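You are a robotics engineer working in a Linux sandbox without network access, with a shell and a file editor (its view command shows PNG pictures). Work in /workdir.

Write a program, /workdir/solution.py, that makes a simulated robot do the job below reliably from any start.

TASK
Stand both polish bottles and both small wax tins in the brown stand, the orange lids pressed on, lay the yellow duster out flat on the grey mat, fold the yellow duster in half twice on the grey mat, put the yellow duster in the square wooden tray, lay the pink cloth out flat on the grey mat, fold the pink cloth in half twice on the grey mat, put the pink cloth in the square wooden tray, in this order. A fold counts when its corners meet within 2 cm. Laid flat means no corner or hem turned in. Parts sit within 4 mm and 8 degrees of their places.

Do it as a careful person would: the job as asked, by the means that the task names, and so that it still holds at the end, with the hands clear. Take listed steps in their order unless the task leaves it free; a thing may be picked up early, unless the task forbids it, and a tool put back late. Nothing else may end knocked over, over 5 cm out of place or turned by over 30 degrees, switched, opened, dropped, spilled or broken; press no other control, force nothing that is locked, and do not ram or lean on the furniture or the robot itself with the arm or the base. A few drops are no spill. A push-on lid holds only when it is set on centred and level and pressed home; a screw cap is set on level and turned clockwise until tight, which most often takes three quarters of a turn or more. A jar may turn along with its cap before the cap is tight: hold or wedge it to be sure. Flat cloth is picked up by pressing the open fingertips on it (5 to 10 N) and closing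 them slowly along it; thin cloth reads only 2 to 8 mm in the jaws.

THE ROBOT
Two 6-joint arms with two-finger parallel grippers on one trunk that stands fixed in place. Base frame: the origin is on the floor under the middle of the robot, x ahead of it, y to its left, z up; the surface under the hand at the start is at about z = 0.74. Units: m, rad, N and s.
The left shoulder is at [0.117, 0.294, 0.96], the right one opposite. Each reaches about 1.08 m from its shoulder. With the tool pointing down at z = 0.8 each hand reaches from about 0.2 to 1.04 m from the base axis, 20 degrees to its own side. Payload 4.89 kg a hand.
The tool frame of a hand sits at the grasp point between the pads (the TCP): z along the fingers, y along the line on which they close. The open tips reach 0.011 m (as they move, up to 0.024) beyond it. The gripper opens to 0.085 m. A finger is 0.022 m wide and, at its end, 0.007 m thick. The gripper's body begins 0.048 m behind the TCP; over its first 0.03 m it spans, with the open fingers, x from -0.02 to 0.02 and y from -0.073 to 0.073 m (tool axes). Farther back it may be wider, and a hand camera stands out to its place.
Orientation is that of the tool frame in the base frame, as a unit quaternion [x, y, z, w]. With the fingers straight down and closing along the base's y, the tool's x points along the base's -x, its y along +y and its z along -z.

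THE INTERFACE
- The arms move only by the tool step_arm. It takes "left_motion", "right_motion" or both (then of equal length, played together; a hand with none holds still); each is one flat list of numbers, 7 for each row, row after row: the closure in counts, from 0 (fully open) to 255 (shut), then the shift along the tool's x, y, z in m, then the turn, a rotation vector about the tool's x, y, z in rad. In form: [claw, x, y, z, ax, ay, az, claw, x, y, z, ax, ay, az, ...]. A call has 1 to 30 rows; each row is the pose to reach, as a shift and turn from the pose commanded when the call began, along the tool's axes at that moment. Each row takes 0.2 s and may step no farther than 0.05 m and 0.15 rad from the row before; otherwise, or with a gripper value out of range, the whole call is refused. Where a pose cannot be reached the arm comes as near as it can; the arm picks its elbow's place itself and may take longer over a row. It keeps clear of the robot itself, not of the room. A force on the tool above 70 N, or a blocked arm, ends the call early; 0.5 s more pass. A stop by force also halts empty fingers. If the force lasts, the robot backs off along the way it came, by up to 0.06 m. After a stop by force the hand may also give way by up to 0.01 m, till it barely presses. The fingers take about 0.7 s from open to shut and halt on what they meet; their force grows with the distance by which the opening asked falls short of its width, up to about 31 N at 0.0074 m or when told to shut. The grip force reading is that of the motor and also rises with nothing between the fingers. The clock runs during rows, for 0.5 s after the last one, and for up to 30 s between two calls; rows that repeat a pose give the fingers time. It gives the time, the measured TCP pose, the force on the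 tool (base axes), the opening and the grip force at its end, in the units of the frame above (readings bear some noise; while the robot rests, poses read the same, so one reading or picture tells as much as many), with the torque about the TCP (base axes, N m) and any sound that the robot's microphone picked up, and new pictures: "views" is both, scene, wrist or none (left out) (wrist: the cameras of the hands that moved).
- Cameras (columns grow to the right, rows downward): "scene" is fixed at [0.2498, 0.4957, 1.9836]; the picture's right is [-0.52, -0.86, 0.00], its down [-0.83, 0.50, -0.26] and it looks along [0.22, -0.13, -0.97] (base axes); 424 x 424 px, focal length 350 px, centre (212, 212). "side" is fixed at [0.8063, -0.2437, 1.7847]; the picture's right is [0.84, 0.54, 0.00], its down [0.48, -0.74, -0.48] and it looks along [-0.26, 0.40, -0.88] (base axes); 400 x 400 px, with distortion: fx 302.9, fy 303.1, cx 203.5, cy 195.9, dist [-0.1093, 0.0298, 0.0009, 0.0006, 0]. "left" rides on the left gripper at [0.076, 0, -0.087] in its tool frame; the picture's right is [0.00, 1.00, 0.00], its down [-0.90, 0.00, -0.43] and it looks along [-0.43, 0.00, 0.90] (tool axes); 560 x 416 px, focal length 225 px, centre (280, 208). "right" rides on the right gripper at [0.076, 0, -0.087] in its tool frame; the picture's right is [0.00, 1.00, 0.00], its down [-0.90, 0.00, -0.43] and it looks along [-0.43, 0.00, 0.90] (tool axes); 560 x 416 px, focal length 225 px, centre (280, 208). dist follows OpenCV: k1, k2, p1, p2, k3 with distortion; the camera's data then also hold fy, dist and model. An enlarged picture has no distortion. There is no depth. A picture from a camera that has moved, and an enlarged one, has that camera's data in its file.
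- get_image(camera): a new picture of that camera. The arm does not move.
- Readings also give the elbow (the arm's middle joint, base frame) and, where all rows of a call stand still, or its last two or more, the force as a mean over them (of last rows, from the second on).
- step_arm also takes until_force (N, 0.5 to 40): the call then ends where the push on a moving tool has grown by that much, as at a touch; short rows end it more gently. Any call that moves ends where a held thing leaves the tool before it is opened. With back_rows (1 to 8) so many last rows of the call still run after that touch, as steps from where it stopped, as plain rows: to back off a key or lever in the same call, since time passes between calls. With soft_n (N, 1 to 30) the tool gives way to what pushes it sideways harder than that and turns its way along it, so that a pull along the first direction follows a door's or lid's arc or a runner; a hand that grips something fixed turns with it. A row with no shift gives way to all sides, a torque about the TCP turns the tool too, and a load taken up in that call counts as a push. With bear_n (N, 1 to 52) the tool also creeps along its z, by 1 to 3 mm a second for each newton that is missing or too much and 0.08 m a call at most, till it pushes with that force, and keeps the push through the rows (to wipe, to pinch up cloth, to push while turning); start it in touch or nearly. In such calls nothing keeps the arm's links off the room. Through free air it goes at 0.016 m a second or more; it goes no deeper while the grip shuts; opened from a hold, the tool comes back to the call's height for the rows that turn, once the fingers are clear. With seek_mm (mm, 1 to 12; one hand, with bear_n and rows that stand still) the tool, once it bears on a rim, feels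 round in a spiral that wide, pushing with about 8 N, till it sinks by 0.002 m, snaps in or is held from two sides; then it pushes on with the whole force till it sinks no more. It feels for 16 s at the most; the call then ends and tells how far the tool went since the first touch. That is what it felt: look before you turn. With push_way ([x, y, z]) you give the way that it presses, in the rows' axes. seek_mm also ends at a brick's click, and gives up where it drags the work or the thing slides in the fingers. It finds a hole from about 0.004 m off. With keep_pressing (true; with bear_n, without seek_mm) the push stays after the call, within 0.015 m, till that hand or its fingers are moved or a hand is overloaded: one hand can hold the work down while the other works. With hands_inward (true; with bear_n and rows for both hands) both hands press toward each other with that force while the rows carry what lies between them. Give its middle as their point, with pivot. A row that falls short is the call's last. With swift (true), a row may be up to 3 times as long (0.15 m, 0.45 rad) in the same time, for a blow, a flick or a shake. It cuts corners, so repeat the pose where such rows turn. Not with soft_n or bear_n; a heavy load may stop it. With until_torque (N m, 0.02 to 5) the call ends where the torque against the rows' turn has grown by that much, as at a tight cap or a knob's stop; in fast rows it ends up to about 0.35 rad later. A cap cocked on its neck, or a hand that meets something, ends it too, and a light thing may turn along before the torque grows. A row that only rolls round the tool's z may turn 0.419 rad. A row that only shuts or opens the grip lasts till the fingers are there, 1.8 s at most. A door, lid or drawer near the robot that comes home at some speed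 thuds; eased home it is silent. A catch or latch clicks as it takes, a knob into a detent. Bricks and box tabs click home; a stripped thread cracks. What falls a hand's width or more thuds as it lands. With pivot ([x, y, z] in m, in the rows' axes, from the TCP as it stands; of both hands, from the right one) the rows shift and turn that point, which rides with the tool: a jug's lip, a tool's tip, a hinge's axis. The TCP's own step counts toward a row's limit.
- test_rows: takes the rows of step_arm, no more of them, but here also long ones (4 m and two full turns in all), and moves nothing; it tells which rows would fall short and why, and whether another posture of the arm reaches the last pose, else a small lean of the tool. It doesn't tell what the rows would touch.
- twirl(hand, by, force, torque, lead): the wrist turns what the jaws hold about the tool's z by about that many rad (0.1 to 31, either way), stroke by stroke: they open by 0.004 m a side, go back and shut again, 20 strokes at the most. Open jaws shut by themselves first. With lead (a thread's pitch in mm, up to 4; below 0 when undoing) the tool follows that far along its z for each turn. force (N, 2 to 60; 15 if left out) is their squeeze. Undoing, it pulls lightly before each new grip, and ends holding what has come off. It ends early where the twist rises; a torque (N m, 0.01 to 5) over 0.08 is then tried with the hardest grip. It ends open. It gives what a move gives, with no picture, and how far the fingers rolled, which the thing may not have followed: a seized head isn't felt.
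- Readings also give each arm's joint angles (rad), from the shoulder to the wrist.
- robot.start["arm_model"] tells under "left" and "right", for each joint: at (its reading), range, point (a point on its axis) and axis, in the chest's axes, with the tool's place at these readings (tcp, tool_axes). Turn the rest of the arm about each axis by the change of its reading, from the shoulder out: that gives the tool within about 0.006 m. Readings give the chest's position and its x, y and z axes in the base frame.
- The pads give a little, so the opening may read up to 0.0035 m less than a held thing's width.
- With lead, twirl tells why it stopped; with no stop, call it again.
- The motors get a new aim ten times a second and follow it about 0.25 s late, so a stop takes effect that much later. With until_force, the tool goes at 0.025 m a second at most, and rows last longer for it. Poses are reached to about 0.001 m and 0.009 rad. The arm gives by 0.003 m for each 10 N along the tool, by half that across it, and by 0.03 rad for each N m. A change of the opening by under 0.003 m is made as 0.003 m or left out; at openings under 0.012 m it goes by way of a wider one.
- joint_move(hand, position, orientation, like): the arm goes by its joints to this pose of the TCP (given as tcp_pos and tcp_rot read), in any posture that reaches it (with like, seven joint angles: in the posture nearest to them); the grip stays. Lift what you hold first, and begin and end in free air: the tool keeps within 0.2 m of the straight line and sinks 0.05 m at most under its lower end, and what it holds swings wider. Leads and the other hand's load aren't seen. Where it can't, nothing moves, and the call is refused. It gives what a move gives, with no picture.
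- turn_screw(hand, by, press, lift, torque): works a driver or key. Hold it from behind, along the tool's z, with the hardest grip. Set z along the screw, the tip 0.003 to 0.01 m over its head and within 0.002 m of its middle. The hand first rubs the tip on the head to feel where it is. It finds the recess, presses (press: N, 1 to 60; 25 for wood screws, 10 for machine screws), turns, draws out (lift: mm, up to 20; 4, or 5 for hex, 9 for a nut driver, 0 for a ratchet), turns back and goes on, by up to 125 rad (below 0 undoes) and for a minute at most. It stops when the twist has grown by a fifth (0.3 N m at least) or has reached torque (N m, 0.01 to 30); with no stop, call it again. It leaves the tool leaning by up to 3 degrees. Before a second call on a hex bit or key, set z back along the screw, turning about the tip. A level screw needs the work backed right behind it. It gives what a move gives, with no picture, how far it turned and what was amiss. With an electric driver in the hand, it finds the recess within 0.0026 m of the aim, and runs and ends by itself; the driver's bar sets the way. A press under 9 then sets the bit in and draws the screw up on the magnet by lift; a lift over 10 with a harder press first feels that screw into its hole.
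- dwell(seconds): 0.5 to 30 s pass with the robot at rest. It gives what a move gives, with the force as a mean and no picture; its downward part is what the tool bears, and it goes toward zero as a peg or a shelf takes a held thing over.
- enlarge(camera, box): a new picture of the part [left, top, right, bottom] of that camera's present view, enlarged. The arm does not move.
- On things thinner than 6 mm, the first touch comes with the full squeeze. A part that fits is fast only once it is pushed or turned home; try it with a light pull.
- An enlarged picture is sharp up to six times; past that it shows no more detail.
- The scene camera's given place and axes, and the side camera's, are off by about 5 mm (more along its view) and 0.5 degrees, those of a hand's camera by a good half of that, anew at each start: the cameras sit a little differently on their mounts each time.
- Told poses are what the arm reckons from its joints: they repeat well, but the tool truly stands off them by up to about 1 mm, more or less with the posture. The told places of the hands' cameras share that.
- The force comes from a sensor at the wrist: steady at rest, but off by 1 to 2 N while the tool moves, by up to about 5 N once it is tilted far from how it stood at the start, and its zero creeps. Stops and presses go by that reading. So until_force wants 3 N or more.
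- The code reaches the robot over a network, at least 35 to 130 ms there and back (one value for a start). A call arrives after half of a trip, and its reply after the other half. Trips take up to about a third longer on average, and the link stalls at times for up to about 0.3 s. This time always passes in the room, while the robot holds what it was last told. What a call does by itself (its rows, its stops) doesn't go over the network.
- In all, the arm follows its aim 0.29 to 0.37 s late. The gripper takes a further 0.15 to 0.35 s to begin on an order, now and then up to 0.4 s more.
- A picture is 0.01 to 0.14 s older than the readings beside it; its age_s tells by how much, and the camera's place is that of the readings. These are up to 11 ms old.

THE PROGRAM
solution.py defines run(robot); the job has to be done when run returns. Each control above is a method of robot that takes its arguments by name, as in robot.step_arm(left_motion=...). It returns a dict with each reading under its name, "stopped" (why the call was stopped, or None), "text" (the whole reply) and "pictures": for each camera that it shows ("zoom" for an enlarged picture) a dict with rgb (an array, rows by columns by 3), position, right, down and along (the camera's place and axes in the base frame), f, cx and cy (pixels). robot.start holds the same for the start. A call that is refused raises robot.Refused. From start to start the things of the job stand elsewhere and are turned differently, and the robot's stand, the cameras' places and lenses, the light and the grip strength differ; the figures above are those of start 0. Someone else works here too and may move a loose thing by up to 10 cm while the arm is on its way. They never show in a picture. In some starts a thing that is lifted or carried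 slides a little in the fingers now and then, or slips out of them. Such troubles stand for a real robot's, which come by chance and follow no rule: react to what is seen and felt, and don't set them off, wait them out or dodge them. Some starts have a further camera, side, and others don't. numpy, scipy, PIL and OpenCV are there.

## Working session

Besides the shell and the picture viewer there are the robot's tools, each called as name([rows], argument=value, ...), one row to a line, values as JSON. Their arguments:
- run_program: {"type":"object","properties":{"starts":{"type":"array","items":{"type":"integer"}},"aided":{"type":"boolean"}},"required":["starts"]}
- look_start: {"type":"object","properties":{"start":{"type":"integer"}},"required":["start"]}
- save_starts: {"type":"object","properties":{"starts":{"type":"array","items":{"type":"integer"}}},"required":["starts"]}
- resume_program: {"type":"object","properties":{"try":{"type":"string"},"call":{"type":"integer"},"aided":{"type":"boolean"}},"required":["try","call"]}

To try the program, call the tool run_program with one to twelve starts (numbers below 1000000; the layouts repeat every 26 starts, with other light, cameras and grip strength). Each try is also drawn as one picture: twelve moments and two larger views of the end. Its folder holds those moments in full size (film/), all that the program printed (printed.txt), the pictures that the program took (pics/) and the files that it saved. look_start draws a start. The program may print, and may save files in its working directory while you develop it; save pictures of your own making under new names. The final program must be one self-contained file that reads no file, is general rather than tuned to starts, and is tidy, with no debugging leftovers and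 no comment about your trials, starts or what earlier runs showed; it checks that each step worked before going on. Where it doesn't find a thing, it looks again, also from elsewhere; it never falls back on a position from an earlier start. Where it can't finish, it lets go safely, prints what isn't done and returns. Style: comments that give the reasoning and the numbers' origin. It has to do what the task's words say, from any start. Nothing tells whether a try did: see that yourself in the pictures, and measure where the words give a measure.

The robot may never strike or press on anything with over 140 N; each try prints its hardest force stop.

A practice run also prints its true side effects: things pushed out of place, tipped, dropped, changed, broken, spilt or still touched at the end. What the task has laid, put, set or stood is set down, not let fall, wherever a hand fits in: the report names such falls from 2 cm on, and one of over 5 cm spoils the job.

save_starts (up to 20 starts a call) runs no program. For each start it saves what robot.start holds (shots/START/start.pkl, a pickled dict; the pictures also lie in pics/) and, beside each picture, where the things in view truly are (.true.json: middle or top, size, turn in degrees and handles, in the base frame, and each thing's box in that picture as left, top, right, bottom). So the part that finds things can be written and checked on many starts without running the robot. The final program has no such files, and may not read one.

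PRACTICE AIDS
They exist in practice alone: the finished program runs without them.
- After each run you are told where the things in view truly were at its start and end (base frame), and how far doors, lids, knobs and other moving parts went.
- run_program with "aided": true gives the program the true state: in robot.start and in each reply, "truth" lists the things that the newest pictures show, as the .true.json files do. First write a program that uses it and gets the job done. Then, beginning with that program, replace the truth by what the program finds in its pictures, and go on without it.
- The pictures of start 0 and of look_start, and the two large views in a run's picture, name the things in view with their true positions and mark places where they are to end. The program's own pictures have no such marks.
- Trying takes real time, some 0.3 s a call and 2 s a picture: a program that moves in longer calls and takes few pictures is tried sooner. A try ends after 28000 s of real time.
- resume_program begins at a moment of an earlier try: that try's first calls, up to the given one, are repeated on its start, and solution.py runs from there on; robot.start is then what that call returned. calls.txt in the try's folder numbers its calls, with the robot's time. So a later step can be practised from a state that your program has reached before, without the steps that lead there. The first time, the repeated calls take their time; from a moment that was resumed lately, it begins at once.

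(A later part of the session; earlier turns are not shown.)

```bash
cd /workdir && wc -l src/* && cat build.sh
```

```text
    70 src/00_head.py
   160 src/10_arms.py
   186 src/20_camera.py
   268 src/30_rig.py
   339 src/40_parts.py
   264 src/50_scan.py
   288 src/55_hands.py
   540 src/60_cloth.py
    32 src/90_run.py
  2147 total
#!/bin/bash
# ./build.sh exp/x.py : dev build with that main;  ./build.sh dev : real main with logs;  ./build.sh final
cd /workdir
case "$1" in
 final) cat src/*.py | grep -v '# dev$' | python3 -c "
import sys,re
s=sys.stdin.read(); s=re.sub(r'\n{4,}','\n\n\n',s); print(s.rstrip())" > solution.py ;;
 dev) cat src/*.py > solution.py ;;
 *) cat src/*.py "$@" > solution.py ;;
esac
python3 -m py_compile solution.py && cp solution.py tmp/sol.py
```

```bash
cd /workdir && cat src/60_cloth.py
```

```text
# ---------------------------------------------------------------------------------------------
# The tray
# ---------------------------------------------------------------------------------------------
TRAY_HALF = np.array([0.125, 0.1225])
TRAY_FLOOR, TRAY_RIM = TABLE_Z + 0.007, TABLE_Z + 0.035


class Tray:
    def __init__(self, rig):
        self.rig = rig
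        self.middle, self.along = rig.mat + [0.18, -0.4], None      # where to look first
        self.level = TRAY_FLOOR     # on which the next cloth comes to lie

    def find(self):
        rig = self.rig
        for shift in ((0, 0), (0, 0), (-0.12, 0), (0, 0.15), (0, 0), (0, 0)):
            centre = self.middle + shift
            rig.travel({LEFT: rig.park(LEFT), RIGHT: rig.vantage(RIGHT, centre, 0.42, heading(RIGHT, centre))}, JAW, hold=2)
            if self.seen_in(rig.look_at(RIGHT, centre, 0.24, TRAY_RIM), centre) and dist(self.middle, centre) < 0.05:
                return
        raise Trouble('the tray was not found')

    def seen_in(self, view, near):
        """Takes the tray's place from its wooden rim in a view of the right hand, if it shows."""
        red, blue, _ = view.chroma(self.rig.grey[RIGHT])
        grid = Grid(near, 0.26, 0.002)
        found = find_box(grid, grid.draw(view, (red > 0.04) * (blue < -0.17) * view.free(), TRAY_RIM), TRAY_HALF, 0.007)
        if found:
            self.middle, self.along = found
            self.rig.keep_clear_of('tray', self.middle, self.along, TRAY_HALF, TRAY_RIM)
        return bool(found)

    def holds(self, points, margin=0.0):
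        """Whether all points lie within the tray's outer edge by the margin."""
        local = (np.asarray(points) - self.middle) @ np.array([self.along, across(self.along)]).T
        return bool(np.all(np.abs(local) < TRAY_HALF - margin))


# ---------------------------------------------------------------------------------------------
# One cloth, from its heap to the tray
# ---------------------------------------------------------------------------------------------
HEAP, FLAT, STRIP, PACKET = range(4)
STAGES = ('not laid flat', 'not folded', 'folded only once', 'not in the tray')
INSET_GRIP = 0.014      # a finger is 22 mm wide, so this far from a corner it is wholly on the hem
TUCK = 0.036            # jaws this wide raise a pleat some 15 mm high
class Spoiled(Exception): pass  # dev


def doubt(excess, scale):
    """1 while a measure keeps within its limit, falling off as it exceeds it."""
    return float(np.exp(-(max(excess, 0) / scale) ** 2))


def cleanness(scan, grip):
    """How likely the inner finger is to meet a single layer there, and the outer one bare ground."""
    def spots(runs):
        return np.array([grip.xy + s * grip.inward + t * across(grip.inward) for s in runs for t in (-0.009, 0, 0.009)])

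    inner, outer = spots(np.linspace(-0.004, 0.024, 7)), spots((-0.024, -0.018))
    on_cloth = scan.grid.read(scan.mask, inner)
    if on_cloth.mean() < 0.6:
        return 0.0
    low = doubt(np.percentile(scan.grid.read(scan.height, inner)[on_cloth], 85) - 0.006, 0.008)
    return (0.15 + 0.85 * low) * (1 - 0.7 * scan.grid.read(scan.mask, outer).mean())


def rank_pairs(scan, hung_from):
    """Pairs of grips for two hands, as (worth, grip, grip, whether they span a whole hem).

    Hung from two neighbouring corners the cloth falls flat. Hung from any fair length of one
    hem it shows the opposite hem with both its corners. Two tips at random only spread it a little.
    A hem lies lower than a fold; also, folds run toward the place that the cloth last hung from.
    """
    count = len(scan.outline)
    tips = {corner.index: corner for corner in scan.corners}
    spots = sorted(set(tips) | {i for i in range(0, count, 5) if all(abs(wrap(i - k, count)) > 7 for k in tips)})

    def grip_at(index, sense):
        """For a hem that runs on from here along the outline (sense 1) or against it."""
        if index not in tips:
            return edge_grip(scan.outline[index], scan.inward[index])
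        arm = tips[index].arms[sense < 0]
        return edge_grip(tips[index].xy + INSET_GRIP / np.tan(min(tips[index].angle, np.pi / 2) / 2) * arm, sense * across(arm))

    grips = {(i, sense): grip_at(i, sense) for i in spots for sense in (1, -1)}
    clean = {key: cleanness(scan, grip) for key, grip in grips.items()}
    pairs = []
    for a, b in itertools.permutations(spots, 2):
        steps, span = (b - a) % count, dist(grips[a, 1].xy, grips[b, -1].xy)
        if not 0.09 < span < LONG or steps > count / 2:
            continue
        along = unit(scan.outline[b] - scan.outline[a])
        bow = (scan.stretch(a, steps) - scan.outline[a]) @ across(along)
        low = doubt(np.mean(scan.stretch(a, steps, scan.rim) > 0.0065) - 0.2, 0.3)
        ray = (scan.outline[a] + scan.outline[b]) / 2 - hung_from
        if np.linalg.norm(ray) > 0.15 and unit(ray) @ across(along) < -0.55:
            low = max(low, 0.6)
        # An outward bulge hides a corner; an inward one may be just a pleat in the hem.
        one_hem = low * doubt(-bow.min() - 0.012, 0.018) * doubt(bow.max() - 0.015, 0.03)
        merits = [tips[i].merit if i in tips else 0 for i in (a, b)]
        both = merits[0] * merits[1]
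        between = any(c.merit > 0.4 and 0 < (c.index - a) % count < steps for c in scan.corners)
        whole = both * max(one_hem, 0.0 if between else 0.55)
        part = (1 - both) * max(one_hem, 0.25 * (a in tips and b in tips)) * (span + 0.1 * sum(merits))
        single = clean[a, 1] * clean[b, -1]
        pairs.append((whole * single ** 0.5 + part * single ** 0.2, grips[a, 1], grips[b, -1], whole > 0.3))
    return pairs


class Cloth:
    def __init__(self, rig, hands, tray, fabric):
        self.rig, self.hands, self.tray, self.fabric = rig, hands, tray, fabric
        self.place = rig.mat + [-0.03, 0.42]    # where to look first: the bench left of the mat
        # The place for the flat cloth, well inside the mat, that is nearest to both arms.
        self.site = np.clip([0.55, 0.0], rig.mat - MAT_HALF + LONG / 2 + 0.04, rig.mat + MAT_HALF - LONG / 2 - 0.04)
        self.hung_from = self.place
        self.hangs_by_one = 0       # in a row
        self.missed = []            # grips that have failed on the cloth as it lies now
        self.dragged, self.ironed = [], []      # the flaws treated since it was last laid down
        self.repairs, self.slid = 0, False      # since then
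        self.hangs_in_vain = 0      # of a cloth that lay open already
        self.open_side = None       # of the folded cloth: the way from its middle to its free hems
        self.ridge_side = None      # the way from its middle to its last fold
        self.stage = HEAP
        self.count = 0  # dev

    def run(self, rounds=60):
        """Each round looks at the cloth and takes it a stage on, or back to the start if it lies badly."""
        self.locate()
        for _ in range(rounds):
            if time.time() - _T0 > V['limit']: break  # dev
            try:
                scan = self.scan()
                in_tray = self.tray.holds(scan.middle)
                V['peek'] = scan.area > 0.8 * SHORT * LONG or self.stage > HEAP  # dev
                if self.stage >= STRIP and self.is_packet(scan) and (in_tray or self.on_mat(scan.outline)):
                    if self.stage == PACKET and self.tray.holds(scan.outline):
                        return
                    self.stage = PACKET
                    self.stow(scan)
                elif self.stage >= FLAT and self.is_strip(scan):
                    self.stage = STRIP
                    self.fold_again(scan)
                elif self.is_flat(scan):
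                    self.fold_once(scan)
                elif self.stage > HEAP and scan.area < 0.65 * SHORT * LONG:
                    self.stage = HEAP
                    self.unfold(scan)
                else:
                    self.stage = HEAP
                    self.flatten(scan)
            except Trouble as trouble:
                note('TROUBLE', trouble)  # dev
                self.hands.let_go(self.site)
        raise Trouble('the %s is %s' % (self.fabric.name, STAGES[self.stage]))

    # ----- seeing

    def locate(self):
        """Finds the cloth in a wide view, trying further places if it is not where it was left."""
        rig = self.rig
        bench = Grid(rig.mat + BENCH.mean(axis=0), (BENCH[1] - BENCH[0]) / 2 + [0.05, 0], 0.004)
        for centre in (self.place, rig.mat, rig.mat + [-0.1, 0.35], rig.mat + [0.1, 0.3], rig.mat + [0, -0.35]):
            hand = self.watcher(centre)
            rig.travel({hand: rig.vantage(hand, centre, 0.55, heading(hand, centre))}, JAW, hold=1)
            view = rig.look(hand)
            colour = bench.draw(view, self.fabric.colour(*view.chroma(rig.grey[hand])) * view.free(), MAT_Z + 0.01)
            if (colour > 0.5).sum() * bench.cell ** 2 > 0.006:      # a tight heap covers twice that
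                self.place = bench.points()[largest_patch(colour > 0.5)[0]].mean(axis=0)
                return
        raise Trouble('the %s was not found' % self.fabric.name)

    def watcher(self, xy):
        """The hand that looks at this place; the other one is sent out of the way."""
        hand, other = HANDS if xy[1] > self.rig.mat[1] - MAT_HALF[1] else HANDS[::-1]
        if dist(self.rig.pose(other)[:3], self.rig.park(other)[:3]) > 0.01:
            self.rig.travel({other: self.rig.park(other)}, JAW)
        return hand

    def frame(self, hand):
        """The middle and half the size of a box round the cloth, from where the hand stands."""
        view, grid = self.rig.look(hand), Grid(self.place, 0.36, 0.003)
        colour = grid.draw(view, self.fabric.colour(*view.chroma(self.rig.grey[hand])) * view.free(), MAT_Z + 0.005)
        outline = grid.xy(largest_patch((colour > 0.5) & self.rig.on_bench(grid.points(), 0.05))[1])
        return (outline.max(axis=0) + outline.min(axis=0)) / 2, np.ptp(outline, axis=0) / 2 + 0.025

    def views(self, hand):
        """Four views, a quarter of their height apart, give the heights to about a millimetre."""
        rig, views, half = self.rig, [], None
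        for _ in range(3):
            rig.travel({hand: rig.vantage(hand, self.place, 0.5, 0.0, (0, min(0, rig.corner[1] - 0.3 - self.place[1]) - 0.07))}, JAW, hold=2)
            centre, half = self.frame(hand)
            moved, self.place = dist(centre, self.place), centre
            if moved < 0.07:
                break
        height = np.clip(3.3 * half.max(), 0.36, 0.5)
        aside = min(0, rig.corner[1] - 0.3 - self.place[1])     # room for the arm by the wall
        for k, (dx, dy) in enumerate(0.14 * height * np.array([(0, -1), (-1, 0), (0, 1), (0.85, 0)])):
            goal = rig.vantage(hand, self.place, height, 0.0, (dx, dy + aside))
            if rig.clearance({hand: goal}) > 0.005:
                if k or dist(goal[:3], rig.pose(hand)[:3]) > 0.03:
                    rig.travel({hand: goal}, JAW, hold=2)
                views.append(rig.look_at(hand, self.place, half + 0.01))
        if len(views) < 2:
            raise Trouble('no two views are to be had')
        return views, half

    def scan(self):
        for _ in range(3):
            with suppress(Trouble):
                hand = self.watcher(self.place)
                views, half = self.views(hand)
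                floor = TRAY_FLOOR if self.tray.holds(self.place) else MAT_Z
                scan = Scan(views, self.rig.grey[hand], self.fabric, self.place, half + 0.025, floor)
                # Cut off by the frame, it has been moved between the views.
                if np.all(np.abs(scan.outline - self.place) < half - 0.004) and scan.area > 0.006:
                    self.place = scan.middle
                    self.record(scan, hand)  # dev
                    return scan
                note('  badscan', half, np.abs(scan.outline - self.place).max(axis=0), scan.area)  # dev
            self.locate()
        raise Trouble('the %s could not be made out' % self.fabric.name)

    def record(self, scan, hand):  # dev
        rig = self.rig  # dev
        self.truth = t = next((t for t in rig.truth or [] if t['name'] == self.fabric.name), None)  # dev
        self.count += 1  # dev
        pickle.dump(dict(views=[v.picture for v in scan.views], mount=rig.mount[hand], grey=rig.grey[hand], centre=scan.grid.origin + np.array(scan.grid.size) / 2000, half=np.array(scan.grid.size) / 2000, truth=t, name=self.fabric.name, mat=rig.mat, hung=self.hung_from, stage=self.stage, open_side=self.open_side, ridge_side=self.ridge_side, floor=TRAY_FLOOR if self.tray.holds(self.place) else MAT_Z), open('scan_%s%02d.pkl' % (self.fabric.name[0], self.count), 'wb'))  # dev
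        self.errors = None  # dev
        if t:  # dev
            c = np.array(t['own_corners']); d = np.linalg.norm(c[:, None] - c, axis=2)  # dev
            self.errors = (min(max(d[0, 1], d[2, 3]), max(d[1, 2], d[0, 3])), d.max())  # dev
        note('scan', self.fabric.name[0], self.count, rig.state['time'], round(time.time() - _T0), 'area %.4f' % scan.area, t and 'open %.2f e1 %.0f e2 %.0f' % (t['lies_open'], self.errors[0] * 1000, self.errors[1] * 1000), [round(c.merit, 2) for c in scan.corners], t and t['own_corners'])  # dev
        self.show(scan)  # dev

    def show(self, scan, plan=None):  # dev
        cv2.imwrite('scan_%s%02d.png' % (self.fabric.name[0], self.count), scan.picture(self.truth, [(g.xy, g.inward * max(g.gap, 0.01) / 2) for g in (plan.grips.values() if plan else ())]))  # dev

    # ----- spreading

    def line(self, pull, length, drag, site=None):
        """Where to let the cloth hang so that it comes to lie on the site. The whole way stays
        over the mat, so that a cloth that slips out falls neither off the bench nor on the stand."""
        run = length + drag
        slack = np.maximum(MAT_HALF - [0.05, 0.04] - run / 2 * np.abs(pull), 0)
        middle = (self.site if site is None else site) - (drag + BLADE) / 2 * pull
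        return np.clip(middle, self.rig.mat - slack, self.rig.mat + slack) - run / 2 * pull

    def hang(self, scan, plan):
        self.show(scan, plan)  # dev
        self.missed += [grip.xy for grip in plan.grips.values()]
        self.hands.pinch(plan)
        self.missed, self.dragged, self.ironed, self.repairs, self.slid = [], [], [], 0, False
        self.hands.go(plan.up, 0.035)
        if len(plan.grips) == 2 and plan.widening() > 0.01:
            self.hands.stretch(plan)
        self.hands.lay_down(plan)
        self.hung_from = np.mean([path[-1][:2] for path in plan.down.values()], axis=0)
        hung = np.mean([path[0][2] for path in plan.down.values()]) - plan.floor - 0.025
        self.place = self.hung_from - (hung / 2 - 0.015) * plan.pull

    def fresh(self, grip):
        """A factor against grips that have just failed, with some chance in it."""
        return 0.35 ** sum(dist(grip.xy, xy) < 0.018 for xy in self.missed) * np.exp(0.1 * self.hands.chance.normal())
< truncated lines 267-292 >
... below to the top.
            lead = (a.inward + b.inward) * (1 if self.hangs_in_vain % 3 == 2 else -1)
            plan = self.hands.easiest(
                (handicap + 1.5 * (not plan.leads(lead)), plan)
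                for handicap, plan in self.hangs_by_two((a, b), LONG - BLADE if whole else 0.33, width, (0.10, 0.05), True))
            if plan:
                note('PAIR', round(worth, 2), whole, round(span, 2), plan.pull.round(), 'flip' if plan.leads(a.inward + b.inward) else 'plain', round(dist(plan.down[LEFT][0][:2], plan.down[LEFT][-1][:2]), 2))  # dev
                self.hang(scan, plan)
                self.hangs_by_one = 0
                return
        if tried and dist(scan.middle, self.site) > 0.05 and not self.slid:
            self.slid = True
            note('NUDGE', (self.site - scan.middle).round(3))  # dev
            if self.slide(scan, self.site - scan.middle):
                return
        self.spread_by_one(scan, self.single_grips(scan))

    def single_grips(self, scan):
        """Tips of the outline, best first: hung from a corner the cloth shows the opposite one.
        The tip farthest from where it last hung is a corner. Pinches from above come last."""
        options = []
        for corner in scan.corners:
            grip = edge_grip(corner.xy, unit(corner.arms[0] + corner.arms[1]), BLADE + 0.006)
            far = dist(corner.xy, self.hung_from)
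            options.append(((0.2 + corner.merit) * (0.3 + cleanness(scan, grip)) * (0.1 + far) ** 2 * self.fresh(grip), grip))
        tips = [grip for _, grip in sorted(options, key=lambda option: -option[0])]
        spot = scan.middle + 0.012 * self.hands.chance.normal(size=2)
        if tips and len(self.missed) < 2:
            spot = tips[0].xy + 0.03 * unit(scan.middle - tips[0].xy)
        from_above = [Grip(spot, way(k * np.pi / 4), 0.05, 9) for k in range(4)]
        # A tight heap only slides away from a finger at its edge.
        tight = scan.area < 0.25 * SHORT * LONG
        return from_above + tips if (len(self.missed) % 3 < 2) == tight else tips + from_above

    def spread_by_one(self, scan, grips):
        """One hand draws the cloth across the mat, best from right to left: that leaves its lowest
        corner lying bare where both hands can reach it."""
        for grip in grips:
            plan = self.hands.easiest(
                (handicap + 0.4 * (pull[1] < 0) + 1.5 * plan.leads(grip.inward) * (grip.gap < 0.05), plan)
                for hand in HANDS for pull in (way(np.pi / 2), way(-np.pi / 2))
                for handicap, plan in self.hands.hangs({hand: grip}, 0.39, 0, self.line(pull, 0.39, 0.03), pull, 0.03, hem=True))
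            if plan:
                note('ONE', list(plan.starts), plan.pull.round(), grip.gap, round(plan.turn, 1), plan.leads(grip.inward))  # dev
                self.hang(scan, plan)
                self.hangs_by_one += 1
                return
        raise Trouble('no grip on the %s is within reach' % self.fabric.name)

    # ----- making it quite flat

    def on_mat(self, points, margin=0.0):
        return bool(np.all(np.abs(points - self.rig.mat) < MAT_HALF - margin))

    def is_flat(self, scan):
        return scan.area > 0.95 * SHORT * LONG and not Sheet(scan).flaws(self.ironed)

    def flatten(self, scan):
        """A crease outlasts hanging, so a cloth that is open but for its rim is mended where it lies.
        From above, a part turned under looks much like one turned over: each gets both cures."""
        sheet = Sheet(scan)
        if all(flaw.among(self.ironed) for flaw in sheet.flaws(self.ironed)):
            sheet = Sheet(scan, self.ironed)
        flaws = sheet.flaws(self.ironed)
        note('  flaws', round(sheet.beyond, 3), [(round(f.depth, 3), round(np.degrees(bearing(-f.inward)))) for f in flaws])  # dev
        if scan.area > 0.76 * SHORT * LONG and sheet.beyond < 0.015 and flaws and flaws[0].depth < 0.085:
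            self.repairs += 1
            if self.repairs < 8 and (self.draw_out(scan, flaws) or self.iron(sheet, flaws)):
                return
            self.hangs_in_vain += 1
        self.spread(scan)

    def slide(self, scan, shift):
        """Slides the cloth by shift, with the fingers just behind its leading edge. False if out of reach."""
        ahead = (scan.outline - scan.middle) @ unit(shift)
        off_line = np.abs((scan.outline - scan.middle) @ across(unit(shift)))
        spot = scan.middle + (ahead[off_line < 0.02].max() - 0.05) * unit(shift)
        plan = self.hands.easiest(option for k in range(4)
                                  for option in self.hands.slides(Grip(spot, way(k * np.pi / 4), 0.03, 4), shift))
        if plan:
            self.show(scan, plan)  # dev
            self.hands.drag(plan)
            self.place, self.hung_from = self.place + shift, self.hung_from + shift
        return bool(plan)

    def draw_out(self, scan, flaws):
        """Slides the cloth away from its flaws: what is turned under stays behind and unrolls,
        at half the pace of the cloth."""
        open_flaws = [flaw for flaw in flaws if not flaw.among(self.dragged)]
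        best = (0.008, None)
        for angle, run in itertools.product(np.arange(16) * np.pi / 8, (0.05, 0.07, 0.09, 0.12)):
            shift = run * way(angle)
            gain = sum(np.clip(shift @ flaw.inward / 2 - 0.008, 0, flaw.depth + 0.008) * (way(angle) @ flaw.inward)
                       for flaw in open_flaws)
            gain -= 0.3 * sum(np.clip(-shift @ flaw.inward / 2, 0, flaw.depth) for flaw in flaws)
            gain -= 0.04 * dist(scan.middle + shift, self.site) + 0.006 * (not self.on_mat(scan.outline + shift, 0.005))
            if gain > best[0] and self.on_mat(scan.outline[(scan.inward @ shift) < -0.3 * run] + shift, -0.012):
                best = (gain, shift)
        if best[1] is None:
            return False
        note('DRAG', best[1].round(3), round(best[0], 3))  # dev
        self.dragged += [flaw for flaw in open_flaws if best[1] @ flaw.inward > 0.03]
        return self.slide(scan, best[1])

    def iron(self, sheet, flaws):
        """Lays back each flap from above; the pinning finger comes down 24 mm inside its free edge."""
        done = []
        for flaw in [flaw for flaw in flaws if not flaw.among(self.ironed)][:5]:
            pin, gap = flaw.depth + np.clip(flaw.depth, 0.018, 0.04) + 0.024, 0.013
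            grip = Grip(sheet.clip(flaw.xy + (pin - gap / 2) * flaw.inward, 0.016), flaw.inward, gap, 5, tilt=0.08)
            plan = self.hands.easiest(self.hands.slides(grip, -(min(pin, JAW - 0.002) - gap) / 2 * flaw.inward))
            if plan:
                note('IRON', round(flaw.depth, 3), round(np.degrees(bearing(-flaw.inward))), list(plan.starts))  # dev
                self.marks = getattr(self, 'marks', []) + list(plan.grips.values())  # dev
                self.hands.iron(plan)
                done.append(flaw)
        self.show(sheet.scan, Plan(dict(enumerate(getattr(self, 'marks', []))), 0, 0, 0, 0)); self.marks = []  # dev
        self.ironed += done
        return bool(done)

    def bring_near(self, scan):
        """Slides the cloth to the site, well on the mat and within reach of both hands."""
        note('NUDGE', (self.site - scan.middle).round(3))  # dev
        if dist(scan.middle, self.site) < 0.015 or not self.slide(scan, self.site - scan.middle):
            self.spread(scan)

    # ----- folding

    def side(self, scan, outward):
        """The index of the side that faces this way."""
        return int(np.argmin([hem.inward @ outward for hem in scan.hems]))

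    def is_strip(self, scan):
        if self.errors: return 0.038 < scan.area < 0.053 and self.errors[0] < 0.023 and self.errors[1] > 0.25 and self.on_mat(scan.outline)  # dev
        return 0.038 < scan.area < 0.053 and self.on_mat(scan.outline)

    def is_packet(self, scan):
        if self.errors: return 0.017 < scan.area < 0.028 and self.errors[1] < 0.03  # dev
        return 0.017 < scan.area < 0.028

    def fold_once(self, scan):
        """Both hands pinch up the middle line, so that the halves hang level, and lay them down.

        The half that leads comes to lie below. A corner of it that curls up would be turned under.
        """
        bias, drags = 0.003, (0.11, 0.08)
        bias = float(self.hands.chance.choice([0, 0.004]))  # dev
        coin = self.hands.chance.choice([0, 0.6], 2)  # dev

        def options():
            for k, hem in enumerate(scan.hems):
                sides = scan.hems[k - 1], scan.hems[(k + 1) % 4]
                grips = [Grip(side.at(side.length / 2) + INSET_GRIP * side.inward + bias * hem.inward, side.along, TUCK)
                         for side in sides]
                curl = max(scan.peak(end, 0.03) for end in hem.ends)
                curl += coin[k % 2] / 25  # dev
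                length = (sides[0].length + sides[1].length) / 4 - 0.012
                for handicap, plan in self.hangs_by_two(grips, length, dist(grips[0].xy, grips[1].xy), drags):
                    if plan.leads(-hem.inward):
                        yield handicap + 25 * curl, plan

        plan = self.on_mat(scan.outline, 0.004) and self.hands.easiest(options())
        if not plan or (dist(scan.middle, self.site) > 0.06 and max(np.hypot(*q[4:]) for q in plan.starts.values()) > 0.25):
            return self.bring_near(scan)
        self.stage = FLAT
        note('FOLD1', bias, round(dist(plan.down[LEFT][0][:2], plan.down[LEFT][-1][:2]), 3), 'span', round(dist(plan.grips[LEFT].xy, plan.grips[RIGHT].xy), 3), plan.pull.round(2), round(plan.turn, 2), [q[4:].round(2) for q in plan.starts.values()])  # dev
        self.hang(scan, plan)
        self.open_side = -plan.pull

    def fold_again(self, scan):
        """One hand pinches up the middle of the first fold, the only place that holds both layers.

        The halves of the strip fall together, and are laid down near the right arm.
        """
        closed = scan.hems[self.side(scan, -self.open_side)]
        inset, gap, length, drag = 0.016, TUCK, 0.16, 0.11
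        inset = float(self.hands.chance.choice([0.013, 0.02]))  # dev
        grip = Grip(closed.at(closed.length / 2) + inset * closed.inward, closed.along, gap)
        site = np.clip([0.55, -0.05], self.rig.mat - MAT_HALF + 0.13, self.rig.mat + MAT_HALF - 0.13)

        def options():
            for hand, pull in itertools.product(HANDS, way(np.arange(4) * np.pi / 2).T):
                aside = way(bearing(closed.inward) + wrap(bearing(pull) - bearing(closed.along), np.pi))
                line = self.line(pull, length, drag, site - 0.04 * aside)
                for handicap, plan in self.hands.hangs({hand: grip}, length, 0, line, pull, drag):
                    # The right hand has to reach the second fold, which ends up under this hand.
                    reach = dist(plan.down[hand][-1][:2] + 0.06 * aside, SHOULDER[RIGHT][:2])
                    if abs(plan.turn) <= np.pi / 2:
                        yield handicap + 5 * max(0, reach - 0.87), plan

        plan = self.hands.easiest(options())
        if not plan:
            raise Trouble('no second fold is within reach')
        note('FOLD2', inset, gap, drag, plan.pull.round(2), round(plan.turn, 2), list(plan.starts), [q[4:].round(2) for q in plan.starts.values()])  # dev
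        self.hang(scan, plan)
        # Hanging from one end of the second fold, the cloth droops by 20 degrees or so.
        aside = way(bearing(closed.inward) + plan.turn)
        self.ridge_side, self.open_side = unit(plan.pull + 0.4 * aside), unit(0.4 * aside - plan.pull)
        self.place = self.hung_from - 0.08 * plan.pull + 0.04 * aside

    def stow(self, scan):
        """The right hand takes the second fold by its middle, which holds all four layers and
        lets them hang square, and lays the cloth in the tray."""
        rig, tray = self.rig, self.tray
        tray.find()
        ridge = scan.hems[self.side(scan, self.ridge_side)]
        grip = Grip(ridge.at(ridge.length / 2) + 0.013 * ridge.inward, ridge.inward, 0.042)
        length = ((scan.outline - ridge.middle) @ ridge.inward).max() - 0.015
        # The hems come down 15 mm inside one wall, and the open fingers end 8 mm short of the other.
        start, end = -0.100, 0.080
        rig.boxes.pop('tray')
        try:
            plan = self.hands.easiest(
                option for pull in way(bearing(tray.along) + np.arange(4) * np.pi / 2).T
                for option in self.hands.hangs({RIGHT: grip}, length, 0, tray.middle + start * pull, pull,
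                                               end - start - length, tray.level, np.array([tray.middle[0], grip.xy[1]])))
            if not plan:
                raise Trouble('the way to the tray is out of reach')
            note('STOW', plan.pull.round(2), round(plan.turn, 2), 'flip' if way(bearing(grip.inward) + plan.turn) @ plan.pull > 0 else 'plain', round(length, 3), plan.starts[RIGHT][4:].round(2), within_reach(RIGHT, plan.down[RIGHT], TIPS)[[0, -1], 4:].round(2).tolist())  # dev
            self.show(scan, plan)  # dev
            self.hands.pinch(plan)
            self.hands.go(plan.up, 0.03)
            # Someone may have moved the tray meanwhile.
            before = tray.middle
            view = rig.look(RIGHT)
            pickle.dump((view.picture, rig.mount[RIGHT], rig.grey[RIGHT], tray.middle, tray.along, [t for t in rig.truth or [] if 'tray' in t['name']]), open('over_%s%02d.pkl' % (self.fabric.name[0], self.count), 'wb'))  # dev
            if tray.seen_in(view, before) and dist(tray.middle, before) > 0.02:
                note('TRAYMOVED', tray.middle - before)  # dev
                plan.down[RIGHT] = shifted(plan.down[RIGHT], tray.middle - before)
                self.hands.go({RIGHT: shifted(self.hands.tips(RIGHT), tray.middle - before)})
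            self.hands.lay_down(plan)
        finally:
            rig.keep_clear_of('tray', tray.middle, tray.along, TRAY_HALF, TRAY_RIM)
        self.ridge_side, self.open_side = plan.pull, -plan.pull
        self.place = self.hung_from = tray.middle

    def unfold(self, scan):
        """Takes the cloth by its free hems, where a pinch catches one layer alone."""
        free = scan.hems[self.side(scan, self.open_side)]
        grips = [edge_grip(free.at(run), free.inward, BLADE + 0.004) for run in (0.02, free.length - 0.02)]
        note('UNFOLD', round(free.length, 3))  # dev
        if self.tray.holds(scan.middle): raise Spoiled  # dev
        plan = free.length > 0.25 and self.hands.easiest(
            (handicap + 1.5 * plan.leads(free.inward), plan)
            for handicap, plan in self.hangs_by_two(grips, LONG - BLADE, dist(grips[0].xy, grips[1].xy), (0.10, 0.05), True))
        if plan:
            self.hang(scan, plan)
        else:
            self.spread_by_one(scan, sorted(grips, key=lambda grip: scan.peak(grip.xy, 0.02)) + self.single_grips(scan))
```

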